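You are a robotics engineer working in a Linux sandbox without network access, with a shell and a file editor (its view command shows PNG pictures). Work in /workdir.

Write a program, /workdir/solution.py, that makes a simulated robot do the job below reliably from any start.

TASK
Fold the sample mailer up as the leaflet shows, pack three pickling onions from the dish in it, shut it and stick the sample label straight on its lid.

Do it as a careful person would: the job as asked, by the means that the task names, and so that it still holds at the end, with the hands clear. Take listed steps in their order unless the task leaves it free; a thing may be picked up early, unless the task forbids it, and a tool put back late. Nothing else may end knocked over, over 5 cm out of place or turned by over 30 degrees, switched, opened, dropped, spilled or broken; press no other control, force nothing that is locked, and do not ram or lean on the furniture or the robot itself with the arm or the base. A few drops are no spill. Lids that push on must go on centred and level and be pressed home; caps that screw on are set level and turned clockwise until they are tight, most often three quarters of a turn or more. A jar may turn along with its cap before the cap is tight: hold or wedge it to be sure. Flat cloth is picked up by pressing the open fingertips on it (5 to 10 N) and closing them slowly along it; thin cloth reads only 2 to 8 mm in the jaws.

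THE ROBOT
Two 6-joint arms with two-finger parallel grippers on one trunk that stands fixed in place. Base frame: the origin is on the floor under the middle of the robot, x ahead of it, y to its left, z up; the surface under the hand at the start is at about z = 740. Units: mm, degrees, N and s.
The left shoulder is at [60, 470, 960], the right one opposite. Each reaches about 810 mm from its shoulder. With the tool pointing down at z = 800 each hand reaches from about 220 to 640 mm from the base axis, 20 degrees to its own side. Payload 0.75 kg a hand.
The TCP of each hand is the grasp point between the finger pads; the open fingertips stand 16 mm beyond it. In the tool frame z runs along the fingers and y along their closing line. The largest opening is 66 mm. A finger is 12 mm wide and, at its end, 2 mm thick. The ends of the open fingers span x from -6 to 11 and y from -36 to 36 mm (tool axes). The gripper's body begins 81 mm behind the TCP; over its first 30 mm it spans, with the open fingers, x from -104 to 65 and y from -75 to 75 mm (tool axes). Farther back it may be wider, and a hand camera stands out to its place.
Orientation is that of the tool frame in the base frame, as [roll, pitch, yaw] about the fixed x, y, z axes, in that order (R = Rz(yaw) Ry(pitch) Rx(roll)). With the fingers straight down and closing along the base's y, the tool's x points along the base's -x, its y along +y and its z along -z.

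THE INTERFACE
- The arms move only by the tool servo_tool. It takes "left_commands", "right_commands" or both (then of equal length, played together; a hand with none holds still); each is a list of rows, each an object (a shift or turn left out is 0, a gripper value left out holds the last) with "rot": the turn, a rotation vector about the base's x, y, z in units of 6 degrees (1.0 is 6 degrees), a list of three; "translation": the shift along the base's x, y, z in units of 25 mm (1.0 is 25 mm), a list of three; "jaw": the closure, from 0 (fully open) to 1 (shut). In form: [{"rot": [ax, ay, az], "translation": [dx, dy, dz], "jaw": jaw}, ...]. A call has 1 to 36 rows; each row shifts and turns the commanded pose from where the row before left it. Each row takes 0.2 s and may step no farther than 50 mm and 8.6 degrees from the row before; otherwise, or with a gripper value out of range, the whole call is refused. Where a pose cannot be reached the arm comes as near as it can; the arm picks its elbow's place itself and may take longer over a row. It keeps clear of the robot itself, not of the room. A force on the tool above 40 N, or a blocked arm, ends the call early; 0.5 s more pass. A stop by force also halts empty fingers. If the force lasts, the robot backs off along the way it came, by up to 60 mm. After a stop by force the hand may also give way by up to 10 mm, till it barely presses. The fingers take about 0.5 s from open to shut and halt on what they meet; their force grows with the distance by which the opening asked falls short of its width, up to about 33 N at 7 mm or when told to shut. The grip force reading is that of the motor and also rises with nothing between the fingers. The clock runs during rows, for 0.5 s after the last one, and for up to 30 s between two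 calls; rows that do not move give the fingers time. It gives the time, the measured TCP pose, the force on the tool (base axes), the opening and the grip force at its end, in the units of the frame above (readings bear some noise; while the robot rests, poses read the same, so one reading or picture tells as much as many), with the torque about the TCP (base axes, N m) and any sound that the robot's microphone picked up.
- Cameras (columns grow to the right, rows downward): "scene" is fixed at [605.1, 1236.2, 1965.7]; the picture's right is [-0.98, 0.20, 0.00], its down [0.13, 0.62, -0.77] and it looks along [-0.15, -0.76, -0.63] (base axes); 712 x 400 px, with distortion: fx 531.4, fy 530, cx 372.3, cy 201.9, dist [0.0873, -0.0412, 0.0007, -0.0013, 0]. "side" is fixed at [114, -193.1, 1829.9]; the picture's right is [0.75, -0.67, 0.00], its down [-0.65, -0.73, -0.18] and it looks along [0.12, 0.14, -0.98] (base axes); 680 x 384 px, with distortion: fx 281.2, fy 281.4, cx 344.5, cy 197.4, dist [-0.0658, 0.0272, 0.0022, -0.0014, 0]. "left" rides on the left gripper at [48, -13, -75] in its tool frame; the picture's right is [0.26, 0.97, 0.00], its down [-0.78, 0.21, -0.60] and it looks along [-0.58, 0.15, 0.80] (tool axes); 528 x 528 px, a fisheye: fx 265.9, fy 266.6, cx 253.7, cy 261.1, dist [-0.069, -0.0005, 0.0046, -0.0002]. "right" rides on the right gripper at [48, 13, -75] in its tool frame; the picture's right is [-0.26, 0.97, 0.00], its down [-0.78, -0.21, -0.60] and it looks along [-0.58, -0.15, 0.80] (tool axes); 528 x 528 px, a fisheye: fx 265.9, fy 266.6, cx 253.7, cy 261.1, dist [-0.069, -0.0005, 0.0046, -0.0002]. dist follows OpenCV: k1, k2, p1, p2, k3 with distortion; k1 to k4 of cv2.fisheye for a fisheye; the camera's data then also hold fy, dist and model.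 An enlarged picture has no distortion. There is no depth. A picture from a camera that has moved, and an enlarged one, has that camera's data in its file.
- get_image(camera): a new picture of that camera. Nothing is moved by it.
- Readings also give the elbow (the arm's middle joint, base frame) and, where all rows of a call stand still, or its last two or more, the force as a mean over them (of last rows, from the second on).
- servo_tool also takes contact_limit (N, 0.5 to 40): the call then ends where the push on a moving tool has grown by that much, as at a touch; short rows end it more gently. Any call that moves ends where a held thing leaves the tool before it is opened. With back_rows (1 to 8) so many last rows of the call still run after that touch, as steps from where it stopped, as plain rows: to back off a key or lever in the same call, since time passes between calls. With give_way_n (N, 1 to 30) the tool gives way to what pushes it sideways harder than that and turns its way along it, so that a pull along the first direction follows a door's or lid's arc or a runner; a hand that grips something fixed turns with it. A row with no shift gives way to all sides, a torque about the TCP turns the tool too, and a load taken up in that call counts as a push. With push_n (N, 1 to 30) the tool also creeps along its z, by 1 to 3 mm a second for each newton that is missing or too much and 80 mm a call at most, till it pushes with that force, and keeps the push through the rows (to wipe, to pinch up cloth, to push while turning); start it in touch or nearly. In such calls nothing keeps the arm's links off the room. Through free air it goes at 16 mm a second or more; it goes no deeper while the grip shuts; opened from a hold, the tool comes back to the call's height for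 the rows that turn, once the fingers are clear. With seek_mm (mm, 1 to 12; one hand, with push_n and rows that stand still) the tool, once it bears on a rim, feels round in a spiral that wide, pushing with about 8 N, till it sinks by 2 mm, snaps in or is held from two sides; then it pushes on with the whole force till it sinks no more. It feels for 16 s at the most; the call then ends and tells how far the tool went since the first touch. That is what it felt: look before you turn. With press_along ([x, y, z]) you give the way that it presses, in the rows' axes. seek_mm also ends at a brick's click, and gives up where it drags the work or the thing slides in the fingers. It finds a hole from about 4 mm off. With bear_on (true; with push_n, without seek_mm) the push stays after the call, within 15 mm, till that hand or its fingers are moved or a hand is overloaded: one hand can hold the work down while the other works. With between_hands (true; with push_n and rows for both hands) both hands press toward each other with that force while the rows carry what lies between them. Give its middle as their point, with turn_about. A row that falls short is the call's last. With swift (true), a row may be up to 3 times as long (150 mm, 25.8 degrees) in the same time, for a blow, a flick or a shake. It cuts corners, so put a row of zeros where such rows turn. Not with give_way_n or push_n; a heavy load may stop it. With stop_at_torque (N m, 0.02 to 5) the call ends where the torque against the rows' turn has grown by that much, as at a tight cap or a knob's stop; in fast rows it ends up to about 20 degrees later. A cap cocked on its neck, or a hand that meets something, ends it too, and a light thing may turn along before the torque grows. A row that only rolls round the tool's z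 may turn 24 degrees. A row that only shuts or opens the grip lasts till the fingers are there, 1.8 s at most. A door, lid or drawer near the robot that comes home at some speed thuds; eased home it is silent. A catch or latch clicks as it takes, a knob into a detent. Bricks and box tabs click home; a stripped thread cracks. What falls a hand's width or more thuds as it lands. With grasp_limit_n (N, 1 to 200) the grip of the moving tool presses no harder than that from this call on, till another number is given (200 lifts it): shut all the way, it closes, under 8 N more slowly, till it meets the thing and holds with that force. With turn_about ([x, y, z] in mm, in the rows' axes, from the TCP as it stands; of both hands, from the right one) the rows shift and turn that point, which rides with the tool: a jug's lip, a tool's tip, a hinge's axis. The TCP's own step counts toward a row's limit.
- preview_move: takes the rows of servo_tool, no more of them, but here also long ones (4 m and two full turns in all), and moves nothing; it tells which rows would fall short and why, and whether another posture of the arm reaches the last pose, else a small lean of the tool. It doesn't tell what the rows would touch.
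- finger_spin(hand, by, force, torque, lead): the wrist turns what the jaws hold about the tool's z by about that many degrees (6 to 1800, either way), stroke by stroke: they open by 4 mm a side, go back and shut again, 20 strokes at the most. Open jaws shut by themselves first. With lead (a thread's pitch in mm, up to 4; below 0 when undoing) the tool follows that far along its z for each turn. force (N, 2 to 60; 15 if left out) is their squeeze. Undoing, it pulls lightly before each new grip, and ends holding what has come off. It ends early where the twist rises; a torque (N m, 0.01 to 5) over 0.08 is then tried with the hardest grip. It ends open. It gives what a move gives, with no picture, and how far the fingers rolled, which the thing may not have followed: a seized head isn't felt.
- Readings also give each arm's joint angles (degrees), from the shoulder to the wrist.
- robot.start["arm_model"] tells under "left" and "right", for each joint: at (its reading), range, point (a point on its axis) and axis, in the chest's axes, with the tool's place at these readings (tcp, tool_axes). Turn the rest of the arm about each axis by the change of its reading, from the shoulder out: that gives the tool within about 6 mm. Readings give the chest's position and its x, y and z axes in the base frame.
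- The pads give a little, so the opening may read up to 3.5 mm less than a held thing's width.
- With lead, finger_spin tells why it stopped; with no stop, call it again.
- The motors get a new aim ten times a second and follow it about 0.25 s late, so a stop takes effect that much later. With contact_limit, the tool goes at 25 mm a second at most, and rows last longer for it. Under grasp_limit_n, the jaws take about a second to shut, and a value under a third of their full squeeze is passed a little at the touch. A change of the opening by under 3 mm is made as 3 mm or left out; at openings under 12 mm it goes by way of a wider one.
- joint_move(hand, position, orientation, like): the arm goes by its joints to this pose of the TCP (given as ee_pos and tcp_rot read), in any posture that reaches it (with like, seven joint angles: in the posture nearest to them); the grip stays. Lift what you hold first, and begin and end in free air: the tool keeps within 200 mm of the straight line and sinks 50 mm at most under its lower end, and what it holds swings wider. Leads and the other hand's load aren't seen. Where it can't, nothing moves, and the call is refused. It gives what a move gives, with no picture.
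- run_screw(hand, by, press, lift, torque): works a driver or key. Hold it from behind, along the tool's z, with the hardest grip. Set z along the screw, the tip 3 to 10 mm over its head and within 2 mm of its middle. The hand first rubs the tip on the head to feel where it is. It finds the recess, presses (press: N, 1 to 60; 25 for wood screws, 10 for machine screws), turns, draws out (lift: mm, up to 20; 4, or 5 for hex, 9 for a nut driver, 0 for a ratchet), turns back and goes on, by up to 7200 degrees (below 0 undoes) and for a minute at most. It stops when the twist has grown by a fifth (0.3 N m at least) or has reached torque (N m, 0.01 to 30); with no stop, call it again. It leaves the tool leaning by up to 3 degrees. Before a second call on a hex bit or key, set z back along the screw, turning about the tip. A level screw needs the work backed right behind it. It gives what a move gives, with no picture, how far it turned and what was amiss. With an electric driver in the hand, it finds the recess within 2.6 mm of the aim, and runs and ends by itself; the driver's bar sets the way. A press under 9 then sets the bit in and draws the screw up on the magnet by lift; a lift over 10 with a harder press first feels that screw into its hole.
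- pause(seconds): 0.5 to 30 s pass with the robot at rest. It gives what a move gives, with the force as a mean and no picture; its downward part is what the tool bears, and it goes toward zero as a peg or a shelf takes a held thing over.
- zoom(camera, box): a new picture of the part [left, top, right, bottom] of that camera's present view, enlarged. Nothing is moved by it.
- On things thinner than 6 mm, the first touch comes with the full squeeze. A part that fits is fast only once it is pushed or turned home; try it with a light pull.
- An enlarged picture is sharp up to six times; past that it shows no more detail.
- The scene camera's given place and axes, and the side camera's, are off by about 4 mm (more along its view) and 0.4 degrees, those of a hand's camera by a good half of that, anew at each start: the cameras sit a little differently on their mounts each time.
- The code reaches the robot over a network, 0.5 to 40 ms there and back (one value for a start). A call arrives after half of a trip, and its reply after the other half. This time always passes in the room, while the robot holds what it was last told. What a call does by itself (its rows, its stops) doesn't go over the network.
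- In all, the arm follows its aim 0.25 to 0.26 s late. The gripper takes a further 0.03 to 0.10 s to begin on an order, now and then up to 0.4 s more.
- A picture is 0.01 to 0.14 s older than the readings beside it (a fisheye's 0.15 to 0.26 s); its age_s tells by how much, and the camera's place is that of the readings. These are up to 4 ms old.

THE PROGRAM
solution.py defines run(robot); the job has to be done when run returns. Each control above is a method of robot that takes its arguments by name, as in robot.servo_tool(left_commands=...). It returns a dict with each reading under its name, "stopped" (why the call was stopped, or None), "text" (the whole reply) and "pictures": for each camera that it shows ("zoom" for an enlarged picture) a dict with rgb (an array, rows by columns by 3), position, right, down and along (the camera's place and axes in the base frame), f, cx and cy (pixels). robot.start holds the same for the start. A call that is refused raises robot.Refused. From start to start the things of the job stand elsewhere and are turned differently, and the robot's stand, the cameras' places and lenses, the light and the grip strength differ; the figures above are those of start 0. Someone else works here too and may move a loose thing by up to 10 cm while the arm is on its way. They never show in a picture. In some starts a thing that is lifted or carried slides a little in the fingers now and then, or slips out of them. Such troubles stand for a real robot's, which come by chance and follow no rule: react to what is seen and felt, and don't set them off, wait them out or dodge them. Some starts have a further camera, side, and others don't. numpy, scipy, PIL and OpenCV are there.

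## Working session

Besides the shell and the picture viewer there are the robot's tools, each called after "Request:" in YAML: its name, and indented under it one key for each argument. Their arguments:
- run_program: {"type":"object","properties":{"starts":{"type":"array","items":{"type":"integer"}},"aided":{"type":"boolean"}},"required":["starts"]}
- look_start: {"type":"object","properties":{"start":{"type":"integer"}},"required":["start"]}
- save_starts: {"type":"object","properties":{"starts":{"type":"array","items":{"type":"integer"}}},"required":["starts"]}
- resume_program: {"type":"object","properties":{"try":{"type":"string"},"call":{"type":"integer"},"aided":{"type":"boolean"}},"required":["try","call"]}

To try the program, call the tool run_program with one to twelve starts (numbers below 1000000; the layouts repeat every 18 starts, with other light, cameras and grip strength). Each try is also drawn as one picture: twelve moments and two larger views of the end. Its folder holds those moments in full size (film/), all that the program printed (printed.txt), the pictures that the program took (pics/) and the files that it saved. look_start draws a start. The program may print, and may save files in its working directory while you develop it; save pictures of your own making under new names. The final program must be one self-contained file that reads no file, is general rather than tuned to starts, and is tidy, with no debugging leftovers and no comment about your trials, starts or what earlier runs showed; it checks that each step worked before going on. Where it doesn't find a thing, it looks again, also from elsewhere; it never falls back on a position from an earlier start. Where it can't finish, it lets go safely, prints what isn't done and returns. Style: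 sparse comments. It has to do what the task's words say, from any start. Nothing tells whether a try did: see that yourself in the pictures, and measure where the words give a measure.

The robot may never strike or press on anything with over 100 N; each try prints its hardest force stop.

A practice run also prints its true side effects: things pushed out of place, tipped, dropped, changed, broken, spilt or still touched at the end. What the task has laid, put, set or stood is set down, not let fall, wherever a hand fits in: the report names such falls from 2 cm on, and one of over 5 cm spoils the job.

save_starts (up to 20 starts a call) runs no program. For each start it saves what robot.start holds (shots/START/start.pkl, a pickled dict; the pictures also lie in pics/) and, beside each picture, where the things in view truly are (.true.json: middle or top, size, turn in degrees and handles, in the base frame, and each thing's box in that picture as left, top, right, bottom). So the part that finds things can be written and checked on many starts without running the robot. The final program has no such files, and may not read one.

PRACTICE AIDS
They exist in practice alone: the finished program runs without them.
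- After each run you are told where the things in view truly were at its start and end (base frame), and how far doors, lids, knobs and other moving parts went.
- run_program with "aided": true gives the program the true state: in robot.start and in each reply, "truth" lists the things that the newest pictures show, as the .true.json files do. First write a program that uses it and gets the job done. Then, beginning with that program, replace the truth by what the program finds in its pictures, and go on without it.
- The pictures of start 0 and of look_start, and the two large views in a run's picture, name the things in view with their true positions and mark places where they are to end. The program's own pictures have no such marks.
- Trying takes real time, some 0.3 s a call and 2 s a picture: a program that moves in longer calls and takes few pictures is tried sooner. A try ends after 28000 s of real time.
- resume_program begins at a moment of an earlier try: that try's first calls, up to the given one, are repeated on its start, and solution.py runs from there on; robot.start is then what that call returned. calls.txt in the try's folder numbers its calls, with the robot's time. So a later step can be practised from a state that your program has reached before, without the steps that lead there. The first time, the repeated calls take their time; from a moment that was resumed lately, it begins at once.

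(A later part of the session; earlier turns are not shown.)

```bash
cd /workdir && cat src/g_job.py src/k_run.py
```

```text
BOUNDS = np.vstack([box_points((110, -560, 805), (175, 560, 850)), box_points((620, -200, 740), (640, 200, 950))])

# For each stage: the mailer's x, the y within the arms' reach, and the room (from v, to v, width) to its left and right.
ROOM = {
    "back": (295, (-65, 55), [(-65, 65, 242)], [(-65, 65, 250), (100, 300, 305)]),
    "front": (380, (-65, 50), [(-65, 65, 242)], [(-160, -40, 297), (-50, 150, 280)]),
    "earsL": (380, (-70, 50), [(-150, 100, 250)], [(-65, 65, 245)]),
    "earsR": (380, (-65, 50), [(-65, 65, 242)], [(-120, 100, 292)]),
    "sideL": (380, (-70, 35), [(-65, 65, 260)], [(-65, 65, 245)]),
    "sideR": (385, (0, 90), [(-65, 65, 160)], [(-65, 65, 330)]),
    "box": (372, (-42, -26), [], []),
    "shut": (380, (-44, -24), [], []),
}


def lean(degrees, heading=0.0):
    """The way from the fingertips to the wrist: tilted from upright toward u, turned by heading toward v."""
    return vec(sin(degrees) * cos(heading), sin(degrees) * sin(heading), cos(degrees))


def facing(degrees, heading, roll):
    """The camera's side of a leaning hand: toward the robot at no heading and roll, upward at a roll of 90."""
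    level = vec(sin(heading), -cos(heading), 0)
    return level * cos(roll) + np.cross(level, lean(degrees, heading)) * sin(roll)


class Bench:
    """Moves given in the mailer's frame. side is 1 for the right hand and -1 for the left, which mirrors u."""

    def __init__(self, rig, mailer):
        self.rig, self.mailer, self.around, self.slack = rig, mailer, {}, 1.0

    def hand(self, side):
        return self.rig.right if side > 0 else self.rig.left

    def along(self, side, v):
        return self.mailer.T[:3, :3] @ (vec(side, 1, 1) * v)

    def tool(self, side, at, back, camera=-Y, finger=None, gap=66.0):
        """Tool pose with the shut fingertips at a point, or the tip of the finger that lies toward `finger`."""
        R = aim(-self.along(side, back), self.along(side, camera))
        tip = vec(2, 0, 16)
        if finger is not None:
            tip[1] = np.sign(R[:, 1] @ self.along(side, finger)) * (gap / 2 + 0.5)
        return pose(R, apply(self.mailer.T, vec(side, 1, 1) * at) - R @ tip)

    def above(self, T, height):
        return shifted(T, (0, 0, max(0.0, TABLE + height - T[2, 3])))

    def rise(self, hands, height):
        paths = {h: [(self.above(h.aimed, height), None, np.zeros(3))] for h in hands if h.aimed[2, 3] < TABLE + height - 2}
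        if paths:
            self.rig.fly(paths)

    def things(self, hand):
        """Points on all that a hand has to keep clear of."""
        frames, other = self.mailer.frames(), self.hand(hand.side)
        card = [apply(F, np.vstack([P, EDGE_AT[EDGE_PANEL == k][::2]])) for k, (F, P) in enumerate(zip(frames, PANEL_GRID))]
        gripper = [apply(other.T, box_points(*box)) for box in hull(other.jaw)]
        return np.vstack(card + gripper + [BOUNDS] + list(self.around.values()))

    def cross(self, hand, T, jaw):
        self.rig.swing(hand, hand.route(hand.posture(T), jaw, self.things(hand)), jaw)

    def park(self, *sides, height=100):
        """Takes hands to their own sides of the mailer, from where their cameras see it."""
        self.rise([self.hand(side) for side in sides], height)
        for side in sides:
            mirror = vec(1, -side, 1)
            at = vec(np.clip(self.mailer.place[0] - 75, 280, 330), np.clip(-side * self.mailer.place[1] + 235, 160, 320), TABLE + 145)
            self.cross(self.hand(side), pose(aim(-lean(28, 90) * mirror, -X), at * mirror), self.hand(side).jaw)

    def travel(self, goals, height=60, within=1.5):
        """Each hand rises, crosses over at that height or more, and comes down to its (pose, jaw)."""
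        self.rise(goals, height)
        for hand, (T, jaw) in goals.items():
            self.cross(hand, self.above(T, height), jaw)
        self.rig.fly({h: [T] for h, (T, _) in goals.items()}, within=within)

    def go(self, side, T, jaw, height=60):
        self.travel({self.hand(side): (T, jaw)}, height)

    def work(self, paths, **options):
        """A move against the card that must not jam."""
        if stopped := self.rig.move(paths, **options):
            raise Failed(f"a hand jammed on the card: {stopped}")

    def expect(self, **angles):
        self.mailer.angles.update(angles)

    def angle(self, *names):
        return min(self.mailer.angles[name] for name in names)

    def views(self):
        rig, frames = self.rig, self.mailer.frames()
        points = np.vstack([apply(F, P[::4]) for F, P in zip(frames, PANEL_GRID) if len(P)])
        return rig.close_ups(points, 70) + [rig.shot(hand.name) for hand in rig.hands]

    def look(self, **ranges):
        """Finds the mailer anew, with the named creases anywhere in their ranges. Tells how far it has moved."""
        before, shots = self.mailer, self.views()
        free = {name: 3.0 for name, angle in before.angles.items() if abs(angle) > 0.5}
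        free.update({name: 8.0 for name in ranges})

        def fitted(guess):
            for shot in shots:
                shot.place()
            return fit(guess, shots, (8, 8, 4), free, (16, 9, 5, 3, 3))

        found = fitted(before)
        elsewhere = search(before, shots, 120, np.arange(-30, 31, 10))
        if np.abs((elsewhere.place - found.place) * (1, 1, 3)).max() > 14:
            found = max([(agreement(m, shots), k, m) for k, m in enumerate(fitted(g) for g in (elsewhere, before))])[2]
        for name, (low, high) in ranges.items():
            guesses = [Mailer(*found.place, {**found.angles, name: a}) for a in np.arange(low, high + 1, 7.0)]
            guess = max(guesses + [found], key=lambda m: agreement(m, shots, 4))
            if abs(guess.angles[name] - found.angles[name]) > 7:
                found = fitted(guess)
        self.mailer = found
        looked(self, shots, ranges)
        return np.abs((found.place - before.place) * (1, 1, 2)).max()

    def confirm(self):
        """A last look before a hand takes hold of the loose mailer."""
        if self.look() > 12:
            raise Moved("the mailer has been moved")

    def touch(self, goals, force, gap=6):
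        """Lowers each hand from over its pose till it presses on what lies there. Tells how much higher that is."""
        rig = self.rig
        rig.move({h: [shifted(T, (0, 0, gap))] * 2 for h, T in goals.items()}, speed=6)
        heights = {h: [h.T[2, 3] - T[2, 3]] for h, T in goals.items()}
        for h in goals:
            h.command = shifted(h.command, (0, 0, np.clip(heights[h][0] - gap, -6, 3)))
        moving = list(goals)
        for height in [*np.arange(gap - 4.5, 2, -4), *np.arange(1.5, -14, -2)]:
            rig.move({h: [shifted(goals[h], (0, 0, height))] for h in moving}, speed=4)
            for h in moving:
                heights[h].append(h.T[2, 3] - goals[h][2, 3])
            moving = [h for h in moving if heights[h][-1] < height + 2.6 or heights[h][-2] > heights[h][-1] + 0.7]
            if not moving:
                break
        else:
            raise Failed("a hand felt no surface under it")
        for h, T in goals.items():
            log("   touch", h.name, np.array(heights[h]), "xy", (h.T - T)[:2, 3], h.force)
        sunk = self.press({h: shifted(T, (0, 0, heights[h][-1])) for h, T in goals.items()}, force)
        return [heights[h][-1] - sunk[h] for h in goals]

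    def press(self, goals, force):
        """Pushes down with that force, short of the robot's force stop, following what gives. Tells how far it gave."""
        sunk, pressing, push = dict.fromkeys(goals, 0.0), list(goals), min(force, 10)
        for _ in range(8):
            self.rig.move({h: [(shifted(goals[h], -sunk[h] * Z), None, -push * Z)] for h in pressing})
            gave = {h: goals[h][2, 3] - sunk[h] - h.T[2, 3] for h in pressing}
            log("   touch press", push, [(h.force, round(gave[h], 1)) for h in pressing])
            pressing = [h for h in pressing if (push < force or gave[h] > 1.5) and np.linalg.norm(h.force) < 24]
            if not pressing:
                break
            for h in pressing:
                sunk[h] += max(gave[h] - 0.8, 0)
            push = min(force, push + 4)
        return sunk

    def land(self, goals, force, gap=6):
        """A touch at table level, which also corrects the hands' height."""
        for hand, height in zip(goals, self.touch(goals, force, gap)):
            hand.local[2] -= height

    def hold(self, side, at, back, camera=-Y, height=60, force=18, gap=6):
        """Presses the card on the table with one hand's shut fingertips."""
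        hand, T = self.hand(side), self.tool(side, vec(*at, CARD + 1), back, camera)
        self.go(side, shifted(T, (0, 0, gap + 16)), 1, height)
        if gap < 10:
            self.confirm()
        self.land({hand: T}, force, gap)

    def lift_off(self, *sides):
        hands = [self.hand(side) for side in sides]
        self.rig.move({h: [(shifted(h.aimed, (0, 0, 15)), None, np.zeros(3))] for h in hands}, speed=8)

    def drag(self, place, point):
        """Slides the card to a place under both hands' fingertips."""
        def tools():
            R = self.mailer.T[:3, :3].T
            return {self.hand(s): self.tool(s, vec(*point), R @ lean(25, -90 * s) * (s, 1, 1), R @ -X * (s, 1, 1)) for s in (1, -1)}

        self.travel({h: (shifted(T, (0, 0, 22)), 1) for h, T in tools().items()})
        self.confirm()
        self.land(tools(), 9)
        first, paths = self.mailer.place, {h: [] for h in self.rig.hands}
        last = tools()
        for t in np.linspace(0.2, 1, 5):
            self.mailer.place = first + (place - first) * t * 1.2
            for h, T in tools().items():
                paths[h].append((T, None, -9 * Z + 3 * unit(T[:3, 3] - last[h][:3, 3] + 1e-6)))
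            last = tools()
        self.mailer.place = place
        self.rig.move(paths, speed=16, spin=5)
        self.lift_off(1, -1)

    def lane(self, stage):
        """The place for a stage between the dish and the feeder, and how far off it the mailer may be."""
        x, reach, left, right = ROOM[stage]

        def free(name, side, bands):
            P = self.around[name]
            return min([(side * P[(P[:, 0] > x + a) & (P[:, 0] < x + b), 1]).min(initial=900) - width for a, b, width in bands], default=900)

        low, high = np.clip([-free("feeder", -1, right), free("dish", 1, left)], *reach)
        y = (low + high) / 2 if low < high else 0.75 * low + 0.25 * high
        return vec(x, y, -90), vec(8, max(5, (high - low) / 2), 4)

    def bring(self, stage, slack=1):
        """Slides the mailer to where there is room for a stage."""
        for tried in range(6):
            place, within = self.lane(stage)
            log("bring", stage, place, within)
            if np.all(np.abs(self.mailer.place - place) <= within * (slack * self.slack + 0.2 * tried)):
                return
            if self.angle("lid") > 80:
                self.drag(place, (60, 0, 68))
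            elif self.clicked:
                side = 1 if 1 in self.clicked and self.mailer.place[1] < -45 else -1
                self.carry(side, place)
                self.let_go(side)
            else:
                self.drag(place, (112, 88, 4) if self.angle("back") < 10 else (150, -5, 4))
            self.park(1, -1, height=70)
            self.look()
        raise Failed("the mailer won't slide to where it can be worked on")

    def scoop(self, side, hinge, out, length, angle, force, camera=-Y, height=60):
        """Bends a flat flap up: one fingertip bears on its edge and carries it by friction. Tells if it held."""
        rig, hand, out = self.rig, self.hand(side), vec(*out, 0)
        back = out * sin(8) + Z * cos(8)

        def at(r, a, rise=0.0):
            return self.tool(side, vec(*hinge, 0.3 + rise) + r * (out * cos(a) + Z * sin(a)), back, camera, out)

        def push(a):
            return self.along(side, -0.85 * force * (out * cos(a) + Z * sin(a)))

        self.go(side, at(length + 5, 0, 22), 0, height)
        self.land({hand: at(length + 5, 0)}, 4)
        rig.move({hand: [(at(length, 0), None, push(0) - 4 * Z)]}, speed=3)
        where(self,hand,'edge',at(length,0))
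        rig.move({hand: [(hand.aimed, 1, push(0) - down * Z) for down in np.repeat((3, 2, 1, 0), 3)]}, grasp_limit_n=force)
        where(self,hand,'seat',at(length,0))
        rig.move({hand: [(at(length, a), None, push(a)) for a in (6, 12, 18, 24, 30)]}, speed=3)
        lifted = hand.width
        rig.wait(1.2)
        held = hand.width > max(30, lifted - 7)
        where(self,hand,'top %d %s'%(lifted,held),at(length,30))
        angle = angle if held else 30
        if angle > 30:
            rig.move({hand: [(at(length, a), None, 0.55 * push(a)) for a in np.linspace(30, angle, 5)]}, speed=3, grasp_limit_n=0.55 * force)
            where(self,hand,'top')
        rig.move({hand: [(at(length + 6, angle), 0, np.zeros(3)), at(length + 16, angle)]}, speed=4, grasp_limit_n=200)
        return held


def calibrate(rig):
    """Finds the flat blank and, by viewing it from many sides, the errors of the arms and the cameras."""
    def stand(at, z=-Z, x=-X):
        rig.fly({h: [pose(aim(vec(1, h.side, 1) * z, vec(1, h.side, 1) * x), vec(1, h.side, 1) * at)] for h in rig.hands})
        return [rig.shot(h.name) for h in rig.hands]

    def overview():
        return rig.close_ups(np.mgrid[150:601:450, -300:301:600, TABLE:TABLE + 1].reshape(3, -1).T, 0)

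    wide = stand((330, 350, 960)) + [rig.shot(name) for name in rig.fixed]
    for shot in wide:
        shot.source.white = shot.table_colour()
    after = overview()
    for _ in range(3):
        shots = list(before := after)
        for at, z, x in (((330, 130, 900), (0, 0, -1), (-1, 0, 0)), ((330, 130, 860), (0, -0.2, -1), (0, 1, 0)),
                         ((330, 130, 840), (0, -0.6, -1), (1, 0.8, 0)), ((330, 130, 860), (0, -0.2, -1), (0, 1, 0)),
                         ((300, 130, 860), (-0.3, -0.5, -1), (-1, 0, 0)), ((300, 130, 860), (0.4, 0, -1), (-1, -1, 0))):
            shots += stand(at, z, x)
        stand((330, 350, 960))
        after = overview()
        changed = sum(np.sum((a.card > 0.8) & (b.clear > 0.8)) for a, b in zip(before, after)) / sum(a.card.sum() for a in before)
        log("changed %.4f" % changed)
        if changed < 0.01:
            break
    mailer = search(Mailer(300, 0, -90), shots, 180, np.arange(-180, 180, 10))
    spreads = {source: source.spread for source in rig.sources.values()}
    for reaches in ((40, 30, 20, 10, 5, 3), (6, 3, 3)):
        for source, spread in spreads.items():
            source.spread = spread
        for shot in shots:
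            shot.place()
        mailer = fit(mailer, shots, (15, 15, 6), reaches=reaches, learn=True)
    log('calib', mailer.place, mailer.support, mailer.cost, FRESH.get('at'), rig.left.errors, rig.right.errors)
    if mailer.support < 300:
        raise Failed("the flat mailer is not to be seen")
    return mailer


EAR = 82


class Job(Labeller):
    """The steps in their order, each repeated till it is seen to have worked."""

    def __init__(self, rig, mailer):
        super().__init__(rig, mailer)
        self.row, self.packed, self.label, self.smooth = X, [], None, False

    def back_off(self):
        """Both hands let go and draw back along their fingers till these are clear of the card."""
        card = self.mailer.points()
        for hand in self.rig.hands:
            jaw, T = max(0, 1 - (hand.width + 16) / 66), hand.T
            ways = [shifted(T, 10 * Z - far * T[:3, 2]) for far in (30, 50, 70, 90, 110)]
            with suppress(OutOfReach):
                self.rig.move({hand: [(T, jaw, np.zeros(3))] * 3}, grasp_limit_n=200)
                for way in ways:
                    self.rig.move({hand: [way]}, speed=10)
                    if clearance(way, jaw, card) > 12:
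                        break

    def withdraw(self, trouble=None, **ranges):
        """Takes both hands clear; after a mishap they first back off and look."""
        for _ in range(3):
            try:
                if trouble:
                    self.back_off()
                    self.look(**ranges)
                elif pushing := [-hand.side for hand in self.rig.hands if hand.push.any()]:
                    self.lift_off(*pushing)
                return self.park(1, -1)
            except Failed as error:
                trouble = error
                log("TROUBLE in withdraw", error, trace())
        raise trouble

    def attempt(self, step, done, enough=None, tries=3, **ranges):
        """Runs a step and looks, with the creases that it works on anywhere in their ranges."""
        moved = 0
        while tries and not done():
            trouble = None
            mark(self, step)
            try:
                step()
            except Failed as error:
                trouble = error
                log("TROUBLE", error, trace())
            self.withdraw(trouble, **ranges)
            self.look(**ranges)
            self.slack = 0.3 if isinstance(trouble, OutOfReach) else 1.0
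            moved += isinstance(trouble, Moved)
            tries -= not isinstance(trouble, Moved) or moved > 3
        if not (enough or done)():
            raise Failed(trouble or "it did not hold")

    def survey(self):
        if len(self.find_dish(3)) < 3:
            raise Failed("three onions are not to be seen")
        self.find_label()
        self.park(1, -1)
        self.look()

    def raise_back(self):
        self.bring("back")
        if self.angle("back") < 30:
            self.lift_back()
        self.pin_strip()
        self.crease_back(False)

    def raise_front(self):
        self.bring("front")
        if self.angle("front") < 40:
            self.lift_front()
        else:
            self.pin_base()
            self.straddle_front()
        self.crease_front()

    def square_back(self):
        self.bring("front")
        self.pin_strip()
        self.crease_back(True)

    def ears(self, side):
        self.bring("ears" + suffix(side))
        self.steady(-side)
        for end, name in ((-1, "frontear"), (1, "backear")):
            if (angle := self.angle(name + suffix(side))) < EAR:
                self.ear(side, end, 3 if angle < 50 else 5)

    def side_wall(self, side):
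        if side < 0:
            self.bring("sideL", 1 if self.angle("outerL") < 15 else 5)
            self.steady(1)
        else:
            self.carry(-1, self.lane("sideR")[0])
            self.rig.move({self.hand(-1): [(self.hand(-1).aimed, 1, -14 * Z)] * 2}, grasp_limit_n=200)
            self.look()
        if self.angle("outer" + suffix(side)) < 15:
            self.loosen(side)
        if side < 0:
            self.right_up()
        self.roll(side)
        if side > 0:
            self.park(1)
            self.slide(-1, self.lane("box")[0])
            self.let_go(-1)

    def fold(self):
        at_least = lambda least, *names: lambda: self.angle(*names) >= least
        self.attempt(self.raise_back, at_least(52, "back"), back=(0, 90), backearL=(-30, 0), backearR=(-30, 0))
        self.attempt(self.raise_front, at_least(85, "front"), at_least(78, "front"), 4,
                     front=(0, 100), back=(30, 90), frontearL=(-40, 0), frontearR=(-40, 10))
        self.attempt(self.square_back, at_least(85, "back"), at_least(78, "back"),
                     back=(40, 100), backearL=(-40, 0), backearR=(-40, 0), wingR=(-5, 10))
        walls = {"front": (60, 95), "back": (60, 95)}
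        for side in (-1, 1):
            names = [end + "ear" + suffix(side) for end in ("front", "back")]
            self.attempt(partial(self.ears, side), at_least(EAR, *names), at_least(74, *names), **walls, **dict.fromkeys(names, (0, 100)))
        for side in (-1, 1):
            outer, top, inner = (name + suffix(side) for name in ("outer", "top", "inner"))
            self.attempt(partial(self.side_wall, side), lambda: side in self.clicked and self.angle(outer) > 72, tries=4,
                         **walls, **{outer: (0, 95), inner: (0, 110), top: (0, 90)})

    def pack_one(self):
        self.bring("box")
        loose = self.find_dish(3 - len(self.packed))
        if loose:
            u, v = max(((-46, 20), (46, 20), (0, -8), (0, 20), (-46, -18), (46, -18)),
                       key=lambda spot: min([np.linalg.norm(p[:2] - spot) for p in self.packed] + [54]))
            side, origin = self.pick(min(loose, key=lambda p: p[1]))
            try:
                self.put(side, u, v)
            except Failed:
                if self.has_onion(side):
                    self.go(side, shifted(origin, 80 * Z), 1, 105)
                    self.set_down(side, origin)
                raise
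        self.count(len(self.packed) + 1)

    def pack(self):
        self.attempt(self.pack_one, lambda: len(self.packed) >= 3, tries=7)

    def fold_flaps(self):
        self.bring("box")
        self.crease_lid()

    def lower_lid(self):
        self.bring("shut", 1.5)
        self.shut()

    def close(self):
        flaps = ("wingL", "wingR", "tuck")
        self.attempt(self.fold_flaps, lambda: self.angle(*flaps) >= FLAP, lid=(-10, 40), **dict.fromkeys(flaps, (-30, 110)))
        self.attempt(self.lower_lid, lambda: self.angle("lid") > 85, lid=(0, 95))

    def place_label(self):
        self.bring("shut", 1.5)
        self.take_label()
        self.lay_label()
        self.park(1, -1, height=120)
        self.look()
        self.label = self.label_on_lid()

    def press_label(self):
        self.bring("shut", 1.5)
        self.smooth_label(*self.label[:2])
        self.smooth = True

    def stick(self):
        self.attempt(self.place_label, lambda: self.label is not None)
        self.attempt(self.press_label, lambda: self.smooth)


def run(robot):
    rig = Rig(robot)
    job, todo = Job(rig, None), ["folding the mailer", "packing the onions", "shutting the lid", "sticking on the label"]
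    begin(job)
    try:
        job.mailer = calibrate(rig)
        job.survey()
        for stage in (job.fold, job.pack, job.close, job.stick):
            stage()
            todo.pop(0)
    except (Failed, robot.Refused) as error:
        log("GAVE UP", error, trace())
        print(f"Not done: {', '.join(todo)} ({error}).")
        with suppress(Failed, robot.Refused):
            if job.mailer:
                job.withdraw(error)
    finish(job)
```

```bash
cd /workdir && cat src/h_fold.py
```

```text
def suffix(side):
    return "R" if side > 0 else "L"


def arc(a, r):
    """A point at that angle and distance from a side wall's foot."""
    return 98.3 + r * cos(a), 1.5 + r * sin(a)


class Folder(Bench):
    """The folds of the leaflet. Creases spring back by nearly half, so each is bent well past square."""

    def __init__(self, rig, mailer):
        super().__init__(rig, mailer)
        self.pressed, self.rolled, self.clicked = {}, set(), set()

    def steady(self, side):
        """Holds the mailer by its base, between the raised walls."""
        self.hold(side, (39, -5), lean(23, -15), vec(0.5, 1, 0), height=90)

    def pin_base(self, gap=6):
        """Holds the base near the back wall, where the front wall won't reach."""
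        self.hold(-1, (-28, 30), lean(28), vec(0.1, 1, 0), height=90, gap=gap)

    def pin_strip(self):
        """Holds the mailer by its flat left strip, clear of the walls that fold over the base."""
        self.hold(-1, (189, 8), lean(25, 17), facing(25, 17, 90), height=100)

    def wall_pose(self, end, a, r, u, roll, heading=0.0, tilt=58.0, force=0.0, gap=66.0, side=1):
        """A hand's lower finger outside the back (end 1) or front wall, at an angle and a distance from its foot."""
        flip, out, inward = vec(1, end, 1), vec(0, cos(a), sin(a)), vec(0, -sin(a), cos(a))
        T = self.tool(side, flip * (vec(u, 56.5, 1.5) + r * out - 2 * inward), flip * lean(tilt, heading),
                      vec(0, -cos(roll), -end * sin(roll)), flip * vec(0, sin(roll), -cos(roll)), gap)
        return T, 1 - gap / 66, self.along(side, force * flip * inward)

    def bear(self, name, at, radius, rest):
        """Presses a wall down till the finger has truly come to its angle: further, if the wall came to rest short before."""
        hand = self.hand(1)
        angle = self.pressed[name] + (88 - rest) / 0.7 if name in self.pressed else 154
        for a in range(150, 180, 3):
            stopped = self.rig.move({hand: [at(a)]}, speed=4)
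            self.pressed[name] = a + np.degrees((hand.T - hand.aimed)[:3, 3] @ unit(at(a)[2]) / radius)
            log("   touch bear", a, self.pressed[name], np.linalg.norm(hand.force))
            if stopped or self.pressed[name] > angle - 1 or np.linalg.norm(hand.force) > 30:
                break
        log("bear", a, self.pressed[name], np.linalg.norm(hand.force))

    def lift_back(self):
        """Bends the lid's right wing off the table, slips a finger under it, and raises lid and back wall."""
        rig, hand, at = self.rig, self.hand(1), partial(self.wall_pose, 1)
        self.travel({hand: (self.tool(1, vec(150, 60, 70), lean(10)), 0)})
        if self.angle("wingR") < 4.5:
            self.hold(-1, (30, 180), lean(35), force=14)
            for v in (187, 184, 190):
                self.scoop(1, (87.3, v), (1, 0), 55.2, 30, 4.5)
                self.look(wingR=(0, 20))
                if self.angle("wingR") > 4.5:
                    break
            self.lift_off(-1)
        self.hold(-1, (51, -12), lean(46, -15), facing(46, -15, 12))
        self.go(1, at(3, 130, 160, 0)[0], 0)
        rig.move({hand: [at(1.5, 130, 150, 0), at(1.5, 130, 130, 0), at(4, 130, 110, 0)]}, speed=6)
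        rig.move({hand: [at(12, 128, 95, 10), at(25, 125, 82, 25), at(45, 120, 75, 45, 5), at(70, 115, 70, 70, 10),
                         at(98, 110, 70, 90, 12), at(110, 102, 70, 94, 14, 57, 1)]}, speed=6, spin=4)
        rep(self, 'first', 'back', 'lid', 'wingL', 'wingR')
        self.expect(back=48)
        rig.move({hand: [at(70, 115, 70, 70, 10), at(40, 120, 70, 50, 5)]}, speed=8)
        rig.fly({hand: [at(38, 115, 175, 50, 5)]}, speed=15)
        self.look(back=(0, 70))
        if self.angle("back") < 30:
            raise Failed("the finger missed the lid")
        self.lift_off(-1)

    def behind_back(self, u, side=1):
        a = self.mailer.angles["back"] - 14
        return self.wall_pose(1, a, 108, u, a + 10, 8, side=side)

    def straddle_back(self, side):
        """Brings a hand's fingers to either side of the lid."""
        self.go(side, self.behind_back(180, side)[0], 0, 100)
        self.rig.fly({self.hand(side): [self.behind_back(70, side)]}, speed=15)

    def crease_back(self, hard):
        """Turns the back wall over toward the base, and presses it if it is to stand upright."""
        rig, hand, at, rest = self.rig, self.hand(1), partial(self.wall_pose, 1), self.angle("back")
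        self.straddle_back(1)
        over = [at(95, 96, 70, 90, 12), at(120, 84, 72, 100, 25, 52, 1), at(140 if hard else 130, 73, 76, 106, 33, 47, 2)]
        self.expect(back=130)
        rig.move({hand: over}, speed=6, spin=4)
        if hard:
            self.bear("back", lambda a: at(a, 68, 76, 106, 35, 46, 5), 68, rest)
        rep(self, 'over', 'wingR', 'backearR', 'lid', 'back')
        self.expect(**{"back": 85, "backearL": -20, "backearR": -20} if hard else {"back": 60})
        rig.move({hand: [(T, 0, np.zeros(3)) for T, _, _ in over[::-1]] + [self.behind_back(u) for u in (70, 180)]}, speed=10)

    def rock(self):
        """Tips the mailer back by its lid, which lifts all of its front off the table. Tells the way back."""
        rig, hand = self.rig, self.hand(-1)

        def at(a):
            return self.tool(-1, vec(55, 50.5 + 130 * cos(a), 1.5 + 130 * sin(a)), lean(40, -50), facing(40, -50, -90))

        first = self.mailer.angles["back"]
        self.go(-1, at(first + 9), 1, 120)
        self.confirm()
        a = first - 16
        for _ in range(5):
            rig.move({hand: [at(a)]}, speed=5)
            self.expect(back=a - 4)
            self.look(back=(a - 14, first), tilt=(0, 28))
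            if 12.5 < self.mailer.angles["tilt"] < 21:
                return [at(a + 12), at(first + 12)]
            a = max(a + self.mailer.angles["tilt"] - 17, 25)
        raise Failed("the mailer won't tip back")

    def lift_front(self):
        """Slips a finger under the tipped front wall, presses the base back down and raises the wall."""
        rig, hand, at = self.rig, self.hand(1), partial(self.wall_pose, -1)
        release = self.rock()
        self.go(1, at(18, 56, 156, 3, 0, 62)[0], 0)
        rig.move({hand: [at(20, 48, 110, 8, 0, 66), at(22, 45, 78, 14, 0, 66)]}, speed=10)
        rep(self, 'under', 'front', 'back')
        rig.move({self.hand(-1): release}, speed=8)
        rep(self, 'released', 'front', 'back')
        self.expect(back=self.mailer.angles["back"] + self.mailer.angles["tilt"], tilt=0)
        self.pin_base(20)
        rep(self, 'pressed', 'front', 'back', 'frontearR')
        self.look(front=(0, 40), frontearR=(0, 40), back=(45, 80))
        rig.move({hand: [at(30, 46, 76, 28, 0, 65), at(45, 48, 74, 45, 5, 62)]}, speed=5, spin=4)

    def straddle_front(self):
        at, a = partial(self.wall_pose, -1), min(self.mailer.angles["front"] - 18, 62)
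        self.go(1, at(a, 85, 72, a + 14, 5)[0], 0, 110)
        self.rig.fly({self.hand(1): [at(a, 50, 72, a + 14, 5)]}, speed=12)

    def crease_front(self):
        """Turns the front wall, which the right hand straddles, over onto the base and presses it."""
        rig, hand, at, rest = self.rig, self.hand(1), partial(self.wall_pose, -1), self.angle("front")
        over = [at(70, 50, 72, 72, 10), at(95, 50, 72, 88, 12), at(120, 51, 72, 84, 16, 54, 1, 50), at(140, 52, 72, 78, 18, 49, 3, 40)]
        self.expect(front=145)
        rig.move({hand: over}, speed=5, spin=4)
        self.bear("front", lambda a: at(a, 53, 72, 76, 18, 48, 5, 40), 53, rest)
        rep(self, 'over', 'front', 'back', 'frontearR')
        self.expect(front=83, frontearL=-18, frontearR=-18)
        rig.move({hand: [(T, jaw, np.zeros(3)) for T, jaw, _ in over[:0:-1]] + [at(66, r, 72, 80, 5) for r in (50, 90)]}, speed=10)

    def ear(self, side, end, force):
        """end is 1 at the back wall and -1 at the front wall."""
        rig, hand = self.rig, self.hand(side)
        name = ("back" if end > 0 else "front") + "ear" + suffix(side)

        def at(a, r, w, force=0.0):
            out, inward = vec(cos(a), -end * sin(a), 0), vec(-sin(a), -end * cos(a), 0)
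            tip = vec(95, end * 58.5, w) + r * out - (3 + 6 * abs(cos(a))) * inward
            tilt, heading = np.interp(a, (-50, -20, 30, 60), (55, 50, 50, 46)), np.interp(a, (30, 110), (-10, -17 - 7 * end))
            T = self.tool(side, tip, lean(tilt, heading), facing(tilt, heading, 0))
            return T, 1, self.along(side, force * (inward - 0.3 * Z))

        first = -50 if self.angle(name) < 40 else min(self.angle(name), 80) - 26
        self.go(side, at(first, 50, 70)[0], 1, height=70)
        rig.fly({hand: [at(first, 44, 41)[0]]})
        self.expect(**{name: 130})
        path = [at(a, r, w, 0.02 * a) for a, r, w in ((0, 42, 37), (30, 42, 31), (55, 40, 19), (80, 38, 13), (105, 38, 11), (130, 38, 11))
                if a > first]
        rig.move({hand: path + [at(153 + 6 * end + force, 38, 11, force)]}, speed=6)
        rig.wait(1)
        rep(self, name, name, 'front', 'back')
        self.expect(**{name: 84})
        rig.move({hand: [at(a, r, w) for a, r, w in ((125, 40, 12), (100, 42, 16), (70, 48, 25), (45, 57, 42), (35, 62, 70))]}, speed=10)
        self.look(**{name: (0, 100), "back" if end > 0 else "front": (65, 95)})

    def right_up(self):
        """Folding the ears leaves the walls leaning out; a nudge by the left hand brings them back to where they were creased."""
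        rig, hand = self.rig, self.hand(-1)

        def front(a):
            return self.tool(-1, vec(62, -65 - 52 * cos(a), 52 * sin(a)), lean(20, -40)), 1

        aims = {"front": 88, "back": 88.5}
        for _ in range(3):
            short = [name for name, least in (("front", 85), ("back", 86)) if self.angle(name) < least]
            if "front" in short:
                clear = self.angle("front") - 16
                self.go(-1, *front(clear), 100)
                rig.move({hand: [front(aims["front"])] * 2}, speed=4)
                rep(self, 'nudged %.0f' % aims['front'], 'front', 'back')
                rig.move({hand: [front(clear)]}, speed=8)
            if "back" in short:
                self.straddle_back(-1)
                rig.move({hand: [self.wall_pose(1, aims["back"], 100, 70, 90, 12, side=-1)] * 2}, speed=6, spin=4)
                rep(self, 'nudged %.0f' % aims['back'], 'front', 'back')
                rig.move({hand: [self.behind_back(u, -1) for u in (70, 180)]}, speed=10)
            if short:
                self.expect(**dict.fromkeys(short, 86))
                self.look(front=(70, 95), back=(70, 95))
            for name in short:
                aims[name] += np.clip(87.5 - self.angle(name), 0, 4)

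    def roll_pose(self, side, u, w, tilt, gap, pitch=0.0, inward=0.0, down=0.0):
        """The tip of the finger that is nearer the mailer's middle; the jaws lie across a side wall."""
        T = self.tool(side, vec(u, pitch / 3 - 5, w), turn(X, pitch) @ lean(tilt), -Y, -X, gap)
        return T, 1 - gap / 66, self.along(side, -vec(inward, 0, down))

    def loosen(self, side):
        """Bends a side strip off the table and sweeps it upright once."""
        rig, hand, s = self.rig, self.hand(side), suffix(side)
        for v in (0, -5, 5, 0):
            self.scoop(side, (166.6, v), (1, 0), 67.7, 66, 4.5, height=75)
            self.look(**{"inner" + s: (0, 50), "top" + s: (0, 30)})
            if self.mailer.angles["inner" + s] + self.mailer.angles["top" + s] > 15:
                break
        else:
            raise Failed("a side wall won't come off the table")

        def ramp(u, w, tilt, force=0):
            return self.tool(side, vec(u, 0, w), lean(tilt), -Y, X), 0, self.along(side, -force * X)

        rig.fly({hand: [ramp(238, 55, 12), ramp(232, 14, 16)]})
        rig.move({hand: [ramp(207, 14, 28, 1)] + [ramp(*arc(a, 100), 28, 1) for a in range(15, 91, 15)]}, speed=6)
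        rep(self, 'swept', 'outer' + s, 'top' + s, 'inner' + s)
        rig.move({hand: [ramp(*p) for p in ((*arc(70, 106), 25), (170, 95, 20), (200, 140, 15), (235, 140, 15))]}, speed=14)
        self.look(**{"outer" + s: (0, 50), "inner" + s: (10, 60)}, front=(60, 95), back=(60, 95))

    def strip_path(self, side, *points):
        return {self.hand(side): [self.roll_pose(side, *p) for p in points]}

    def raise_strip(self, side):
        """Stands a loosened strip up against the ears and breaks its top over them."""
        rig, hand, path, s = self.rig, self.hand(side), partial(self.strip_path, side), suffix(side)
        N = ('outer' + s, 'top' + s, 'inner' + s, 'front', 'back')
        self.go(side, *self.roll_pose(side, 225, 130, 25, 30)[:2], 110)
        rig.fly(path((215, 62, 38, 30), (195, 52, 38, 30), (*arc(28, 88), 38, 30)), within=1.5)
        rep(self, 'out', *N)
        rig.move(path((*arc(40, 74), 38, 30, 0, 1), (*arc(60, 74), 38, 45, 0, 1), (*arc(80, 74), 33, 58, 0, 2),
                      (97, 75, 30, 58, 0, 3)), speed=4, spin=4)
        rep(self, 'up', *N)
        # Pressing close to the inner crease makes the top crease give instead; too close, and neither gives.
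        for inward in np.arange(3) * 3 + (2 if side > 0 else 0):
            for u, w, *rest in ((93, 74, 30, 58, 0, 3, 2), (90, 71, 30, 58, 0, 3, 4), (88, 67, 28, 58, 5, 2, 5),
                                (87, 63, 25, 58, 10, 1, 5), (86, 58, 20, 58, 16, 0, 4)):
                rig.move(path(*[(u - inward, w, *rest)] * 2), speed=3, spin=4)
                rep(self, '   brk %s' % (self.mailer.T[:3, :3].T @ (hand.T - hand.aimed)[:3, 3]), *N)
                if (hand.T - hand.aimed)[2, 3] > max(7.5, 70.5 - w):
                    break
            else:
                rep(self, 'break', *N)
                return self.work(path((76, 50, 14, 50, 22), (60, 34, 13, 48, 26)), speed=4, spin=4)
            rig.move(path((95 - inward, 79, 30, 58, 0, 2), (91 - inward, 77, 30, 58, 0, 3)), speed=4, spin=4)
        raise Failed("the top of a side wall won't bend")

    def stand_roll(self, side):
        """The outer finger stands a rolled wall up, if it has sprung open."""
        path = partial(self.strip_path, side)
        self.go(side, *self.roll_pose(side, 112, 115, 55, 66)[:2], 100)
        self.rig.fly(path((110, 92, 55, 66)))
        self.rig.move(path((68, 92, 55, 66, 0, 1), (80, 80, 57, 42, 0, 1)), speed=6)

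    def press_ridge(self, side):
        """The face of the inner finger presses the top of a rolled wall flat."""
        rig, hand, path, s = self.rig, self.hand(side), partial(self.strip_path, side), suffix(side)
        N = ('outer' + s, 'top' + s, 'inner' + s, 'front', 'back')
        self.stand_roll(side)
        rig.move(path((84, 70, 58, 36, 0, 1, 2)), speed=6)
        rep(self, 'up', *N)
        for w, down in ((66, 6), (64, 11), (63, 15)):
            rig.move(path(*[(83, w, 58, 36, 0, 1, down)] * 2), speed=3)
            if np.linalg.norm(hand.force) > 24:
                break
        rep(self, 'ridge %s' % hand.force, *N)
        rig.move(path((83, 80, 58, 50), (105, 120, 50, 60)), speed=10)

    def tuck_in(self, side):
        """Pinches the inner wall against the outer one and drags it down, so that its tabs drop into their slots."""
        rig, hand, path, s = self.rig, self.hand(side), partial(self.strip_path, side), suffix(side)
        N = ('outer' + s, 'top' + s, 'inner' + s, 'front', 'back')
        self.work(path((58, 20, 12, 46, 26)), speed=4, spin=4)
        rep(self, 'wide', *N)
        self.work(path(*[(u, 20, 8, gap, 26) for u, gap in ((64, 38), (64, 38), (73, 29), (73, 29), (80, 21), (80, 21))]))
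        rep(self, 'pinch %.0f' % hand.width, *N)
        for grip in (20, 200, 200):
            if 9.6 < hand.width < 32:
                rig.move(path(*[(92, 22, 4, 0, 26)] * 6), grasp_limit_n=grip)
                rep(self, 'pinch %.1f g%.0f' % (hand.width, rig.reply[hand.name + '_grasp_force']), *N)
        if not 6 < hand.width < 32:
            self.rolled.discard(side)
            raise Failed("a side wall has not rolled over")
        self.rolled.add(side)
        for w in (21, 17, 13, 10):
            if hand.width > 15 or rig.clicks > 1 or np.linalg.norm(hand.force) > 29:
                break
            rig.move(path(*[(92, w, 4, 0, 26, 0, 12)] * 2), speed=3, grasp_limit_n=20)
            rep(self, 'drag %.1f %s %s' % (hand.width, hand.force, self.mailer.T[:3, :3].T @ (hand.T - hand.aimed)[:3, 3]), *N)
        w = hand.T[2, 3] - self.roll_pose(side, 92, 0, 4, 0, 26)[0][2, 3]
        rig.move(path(*[(88, w, 4, 14, 26)] * 3, *[(82, 18, 6, 26, 26)] * 2), grasp_limit_n=200)
        rep(self, 'eased %.0f' % hand.width, *N)

    def roll(self, side):
        """Rolls a loosened strip over the ears till its tabs click home."""
        rig, path, s = self.rig, partial(self.strip_path, side), suffix(side)
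        N = ('outer' + s, 'top' + s, 'inner' + s, 'front', 'back')
        rig.clicks = 0
        if side in self.rolled:
            self.stand_roll(side)
            self.work(path((70, 72, 42, 42, 10, 1), (62, 58, 24, 42, 22, 1), (59, 38, 13, 43, 26)), speed=4, spin=4)
        else:
            self.raise_strip(side)
        for _ in range(3):
            if rig.clicks < 2:
                self.tuck_in(side)
        rig.move(path((78, 30, 8, 36, 26), (78, 60, 12, 40, 26), (86, 115, 15, 40, 26)), speed=12)
        rep(self, 'off', *N)
        self.expect(**{"outer" + s: 50, "top" + s: 55, "inner" + s: 55})
        if rig.clicks:
            self.clicked.add(side)
            self.expect(**{"outer" + s: 90, "top" + s: 90, "inner" + s: 90})
            self.press_ridge(side)

    def handle(self, side, w, gap):
        """A hand at its finished side wall or, once a wing stands over that, at the front wall."""
        if self.angle("wing" + suffix(side)) < 45:
            return self.roll_pose(side, 94 - gap / 2, w, 0, gap, 26)[:2]
        return self.tool(side, vec(45, -56.5 - (w - 30) / 3, w + 18), turn(X, 20) @ Z, X), 1 - gap / 66

    def carry(self, side, place):
        """Pinches a wall and slides the mailer to a place."""
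        rig, hand = self.rig, self.hand(side)
        self.go(side, *self.handle(side, 90, 40), 110)
        self.confirm()
        rig.fly({hand: [self.handle(side, 30, 40)]}, within=1.5)
        rig.move({hand: [self.handle(side, 30, 4)] * 5}, grasp_limit_n=15)
        self.slide(side, place)

    def slide(self, side, place):
        self.mailer.place = place
        self.rig.fly({self.hand(side): [self.handle(side, 30, 4)]}, speed=15, within=1.5)

    def let_go(self, side):
        rig, hand = self.rig, self.hand(side)
        rig.move({hand: [(hand.aimed, None, np.zeros(3))] + [self.handle(side, 30, 40)] * 3}, grasp_limit_n=200)
        rig.fly({hand: [self.handle(side, 95, 40)]})
```

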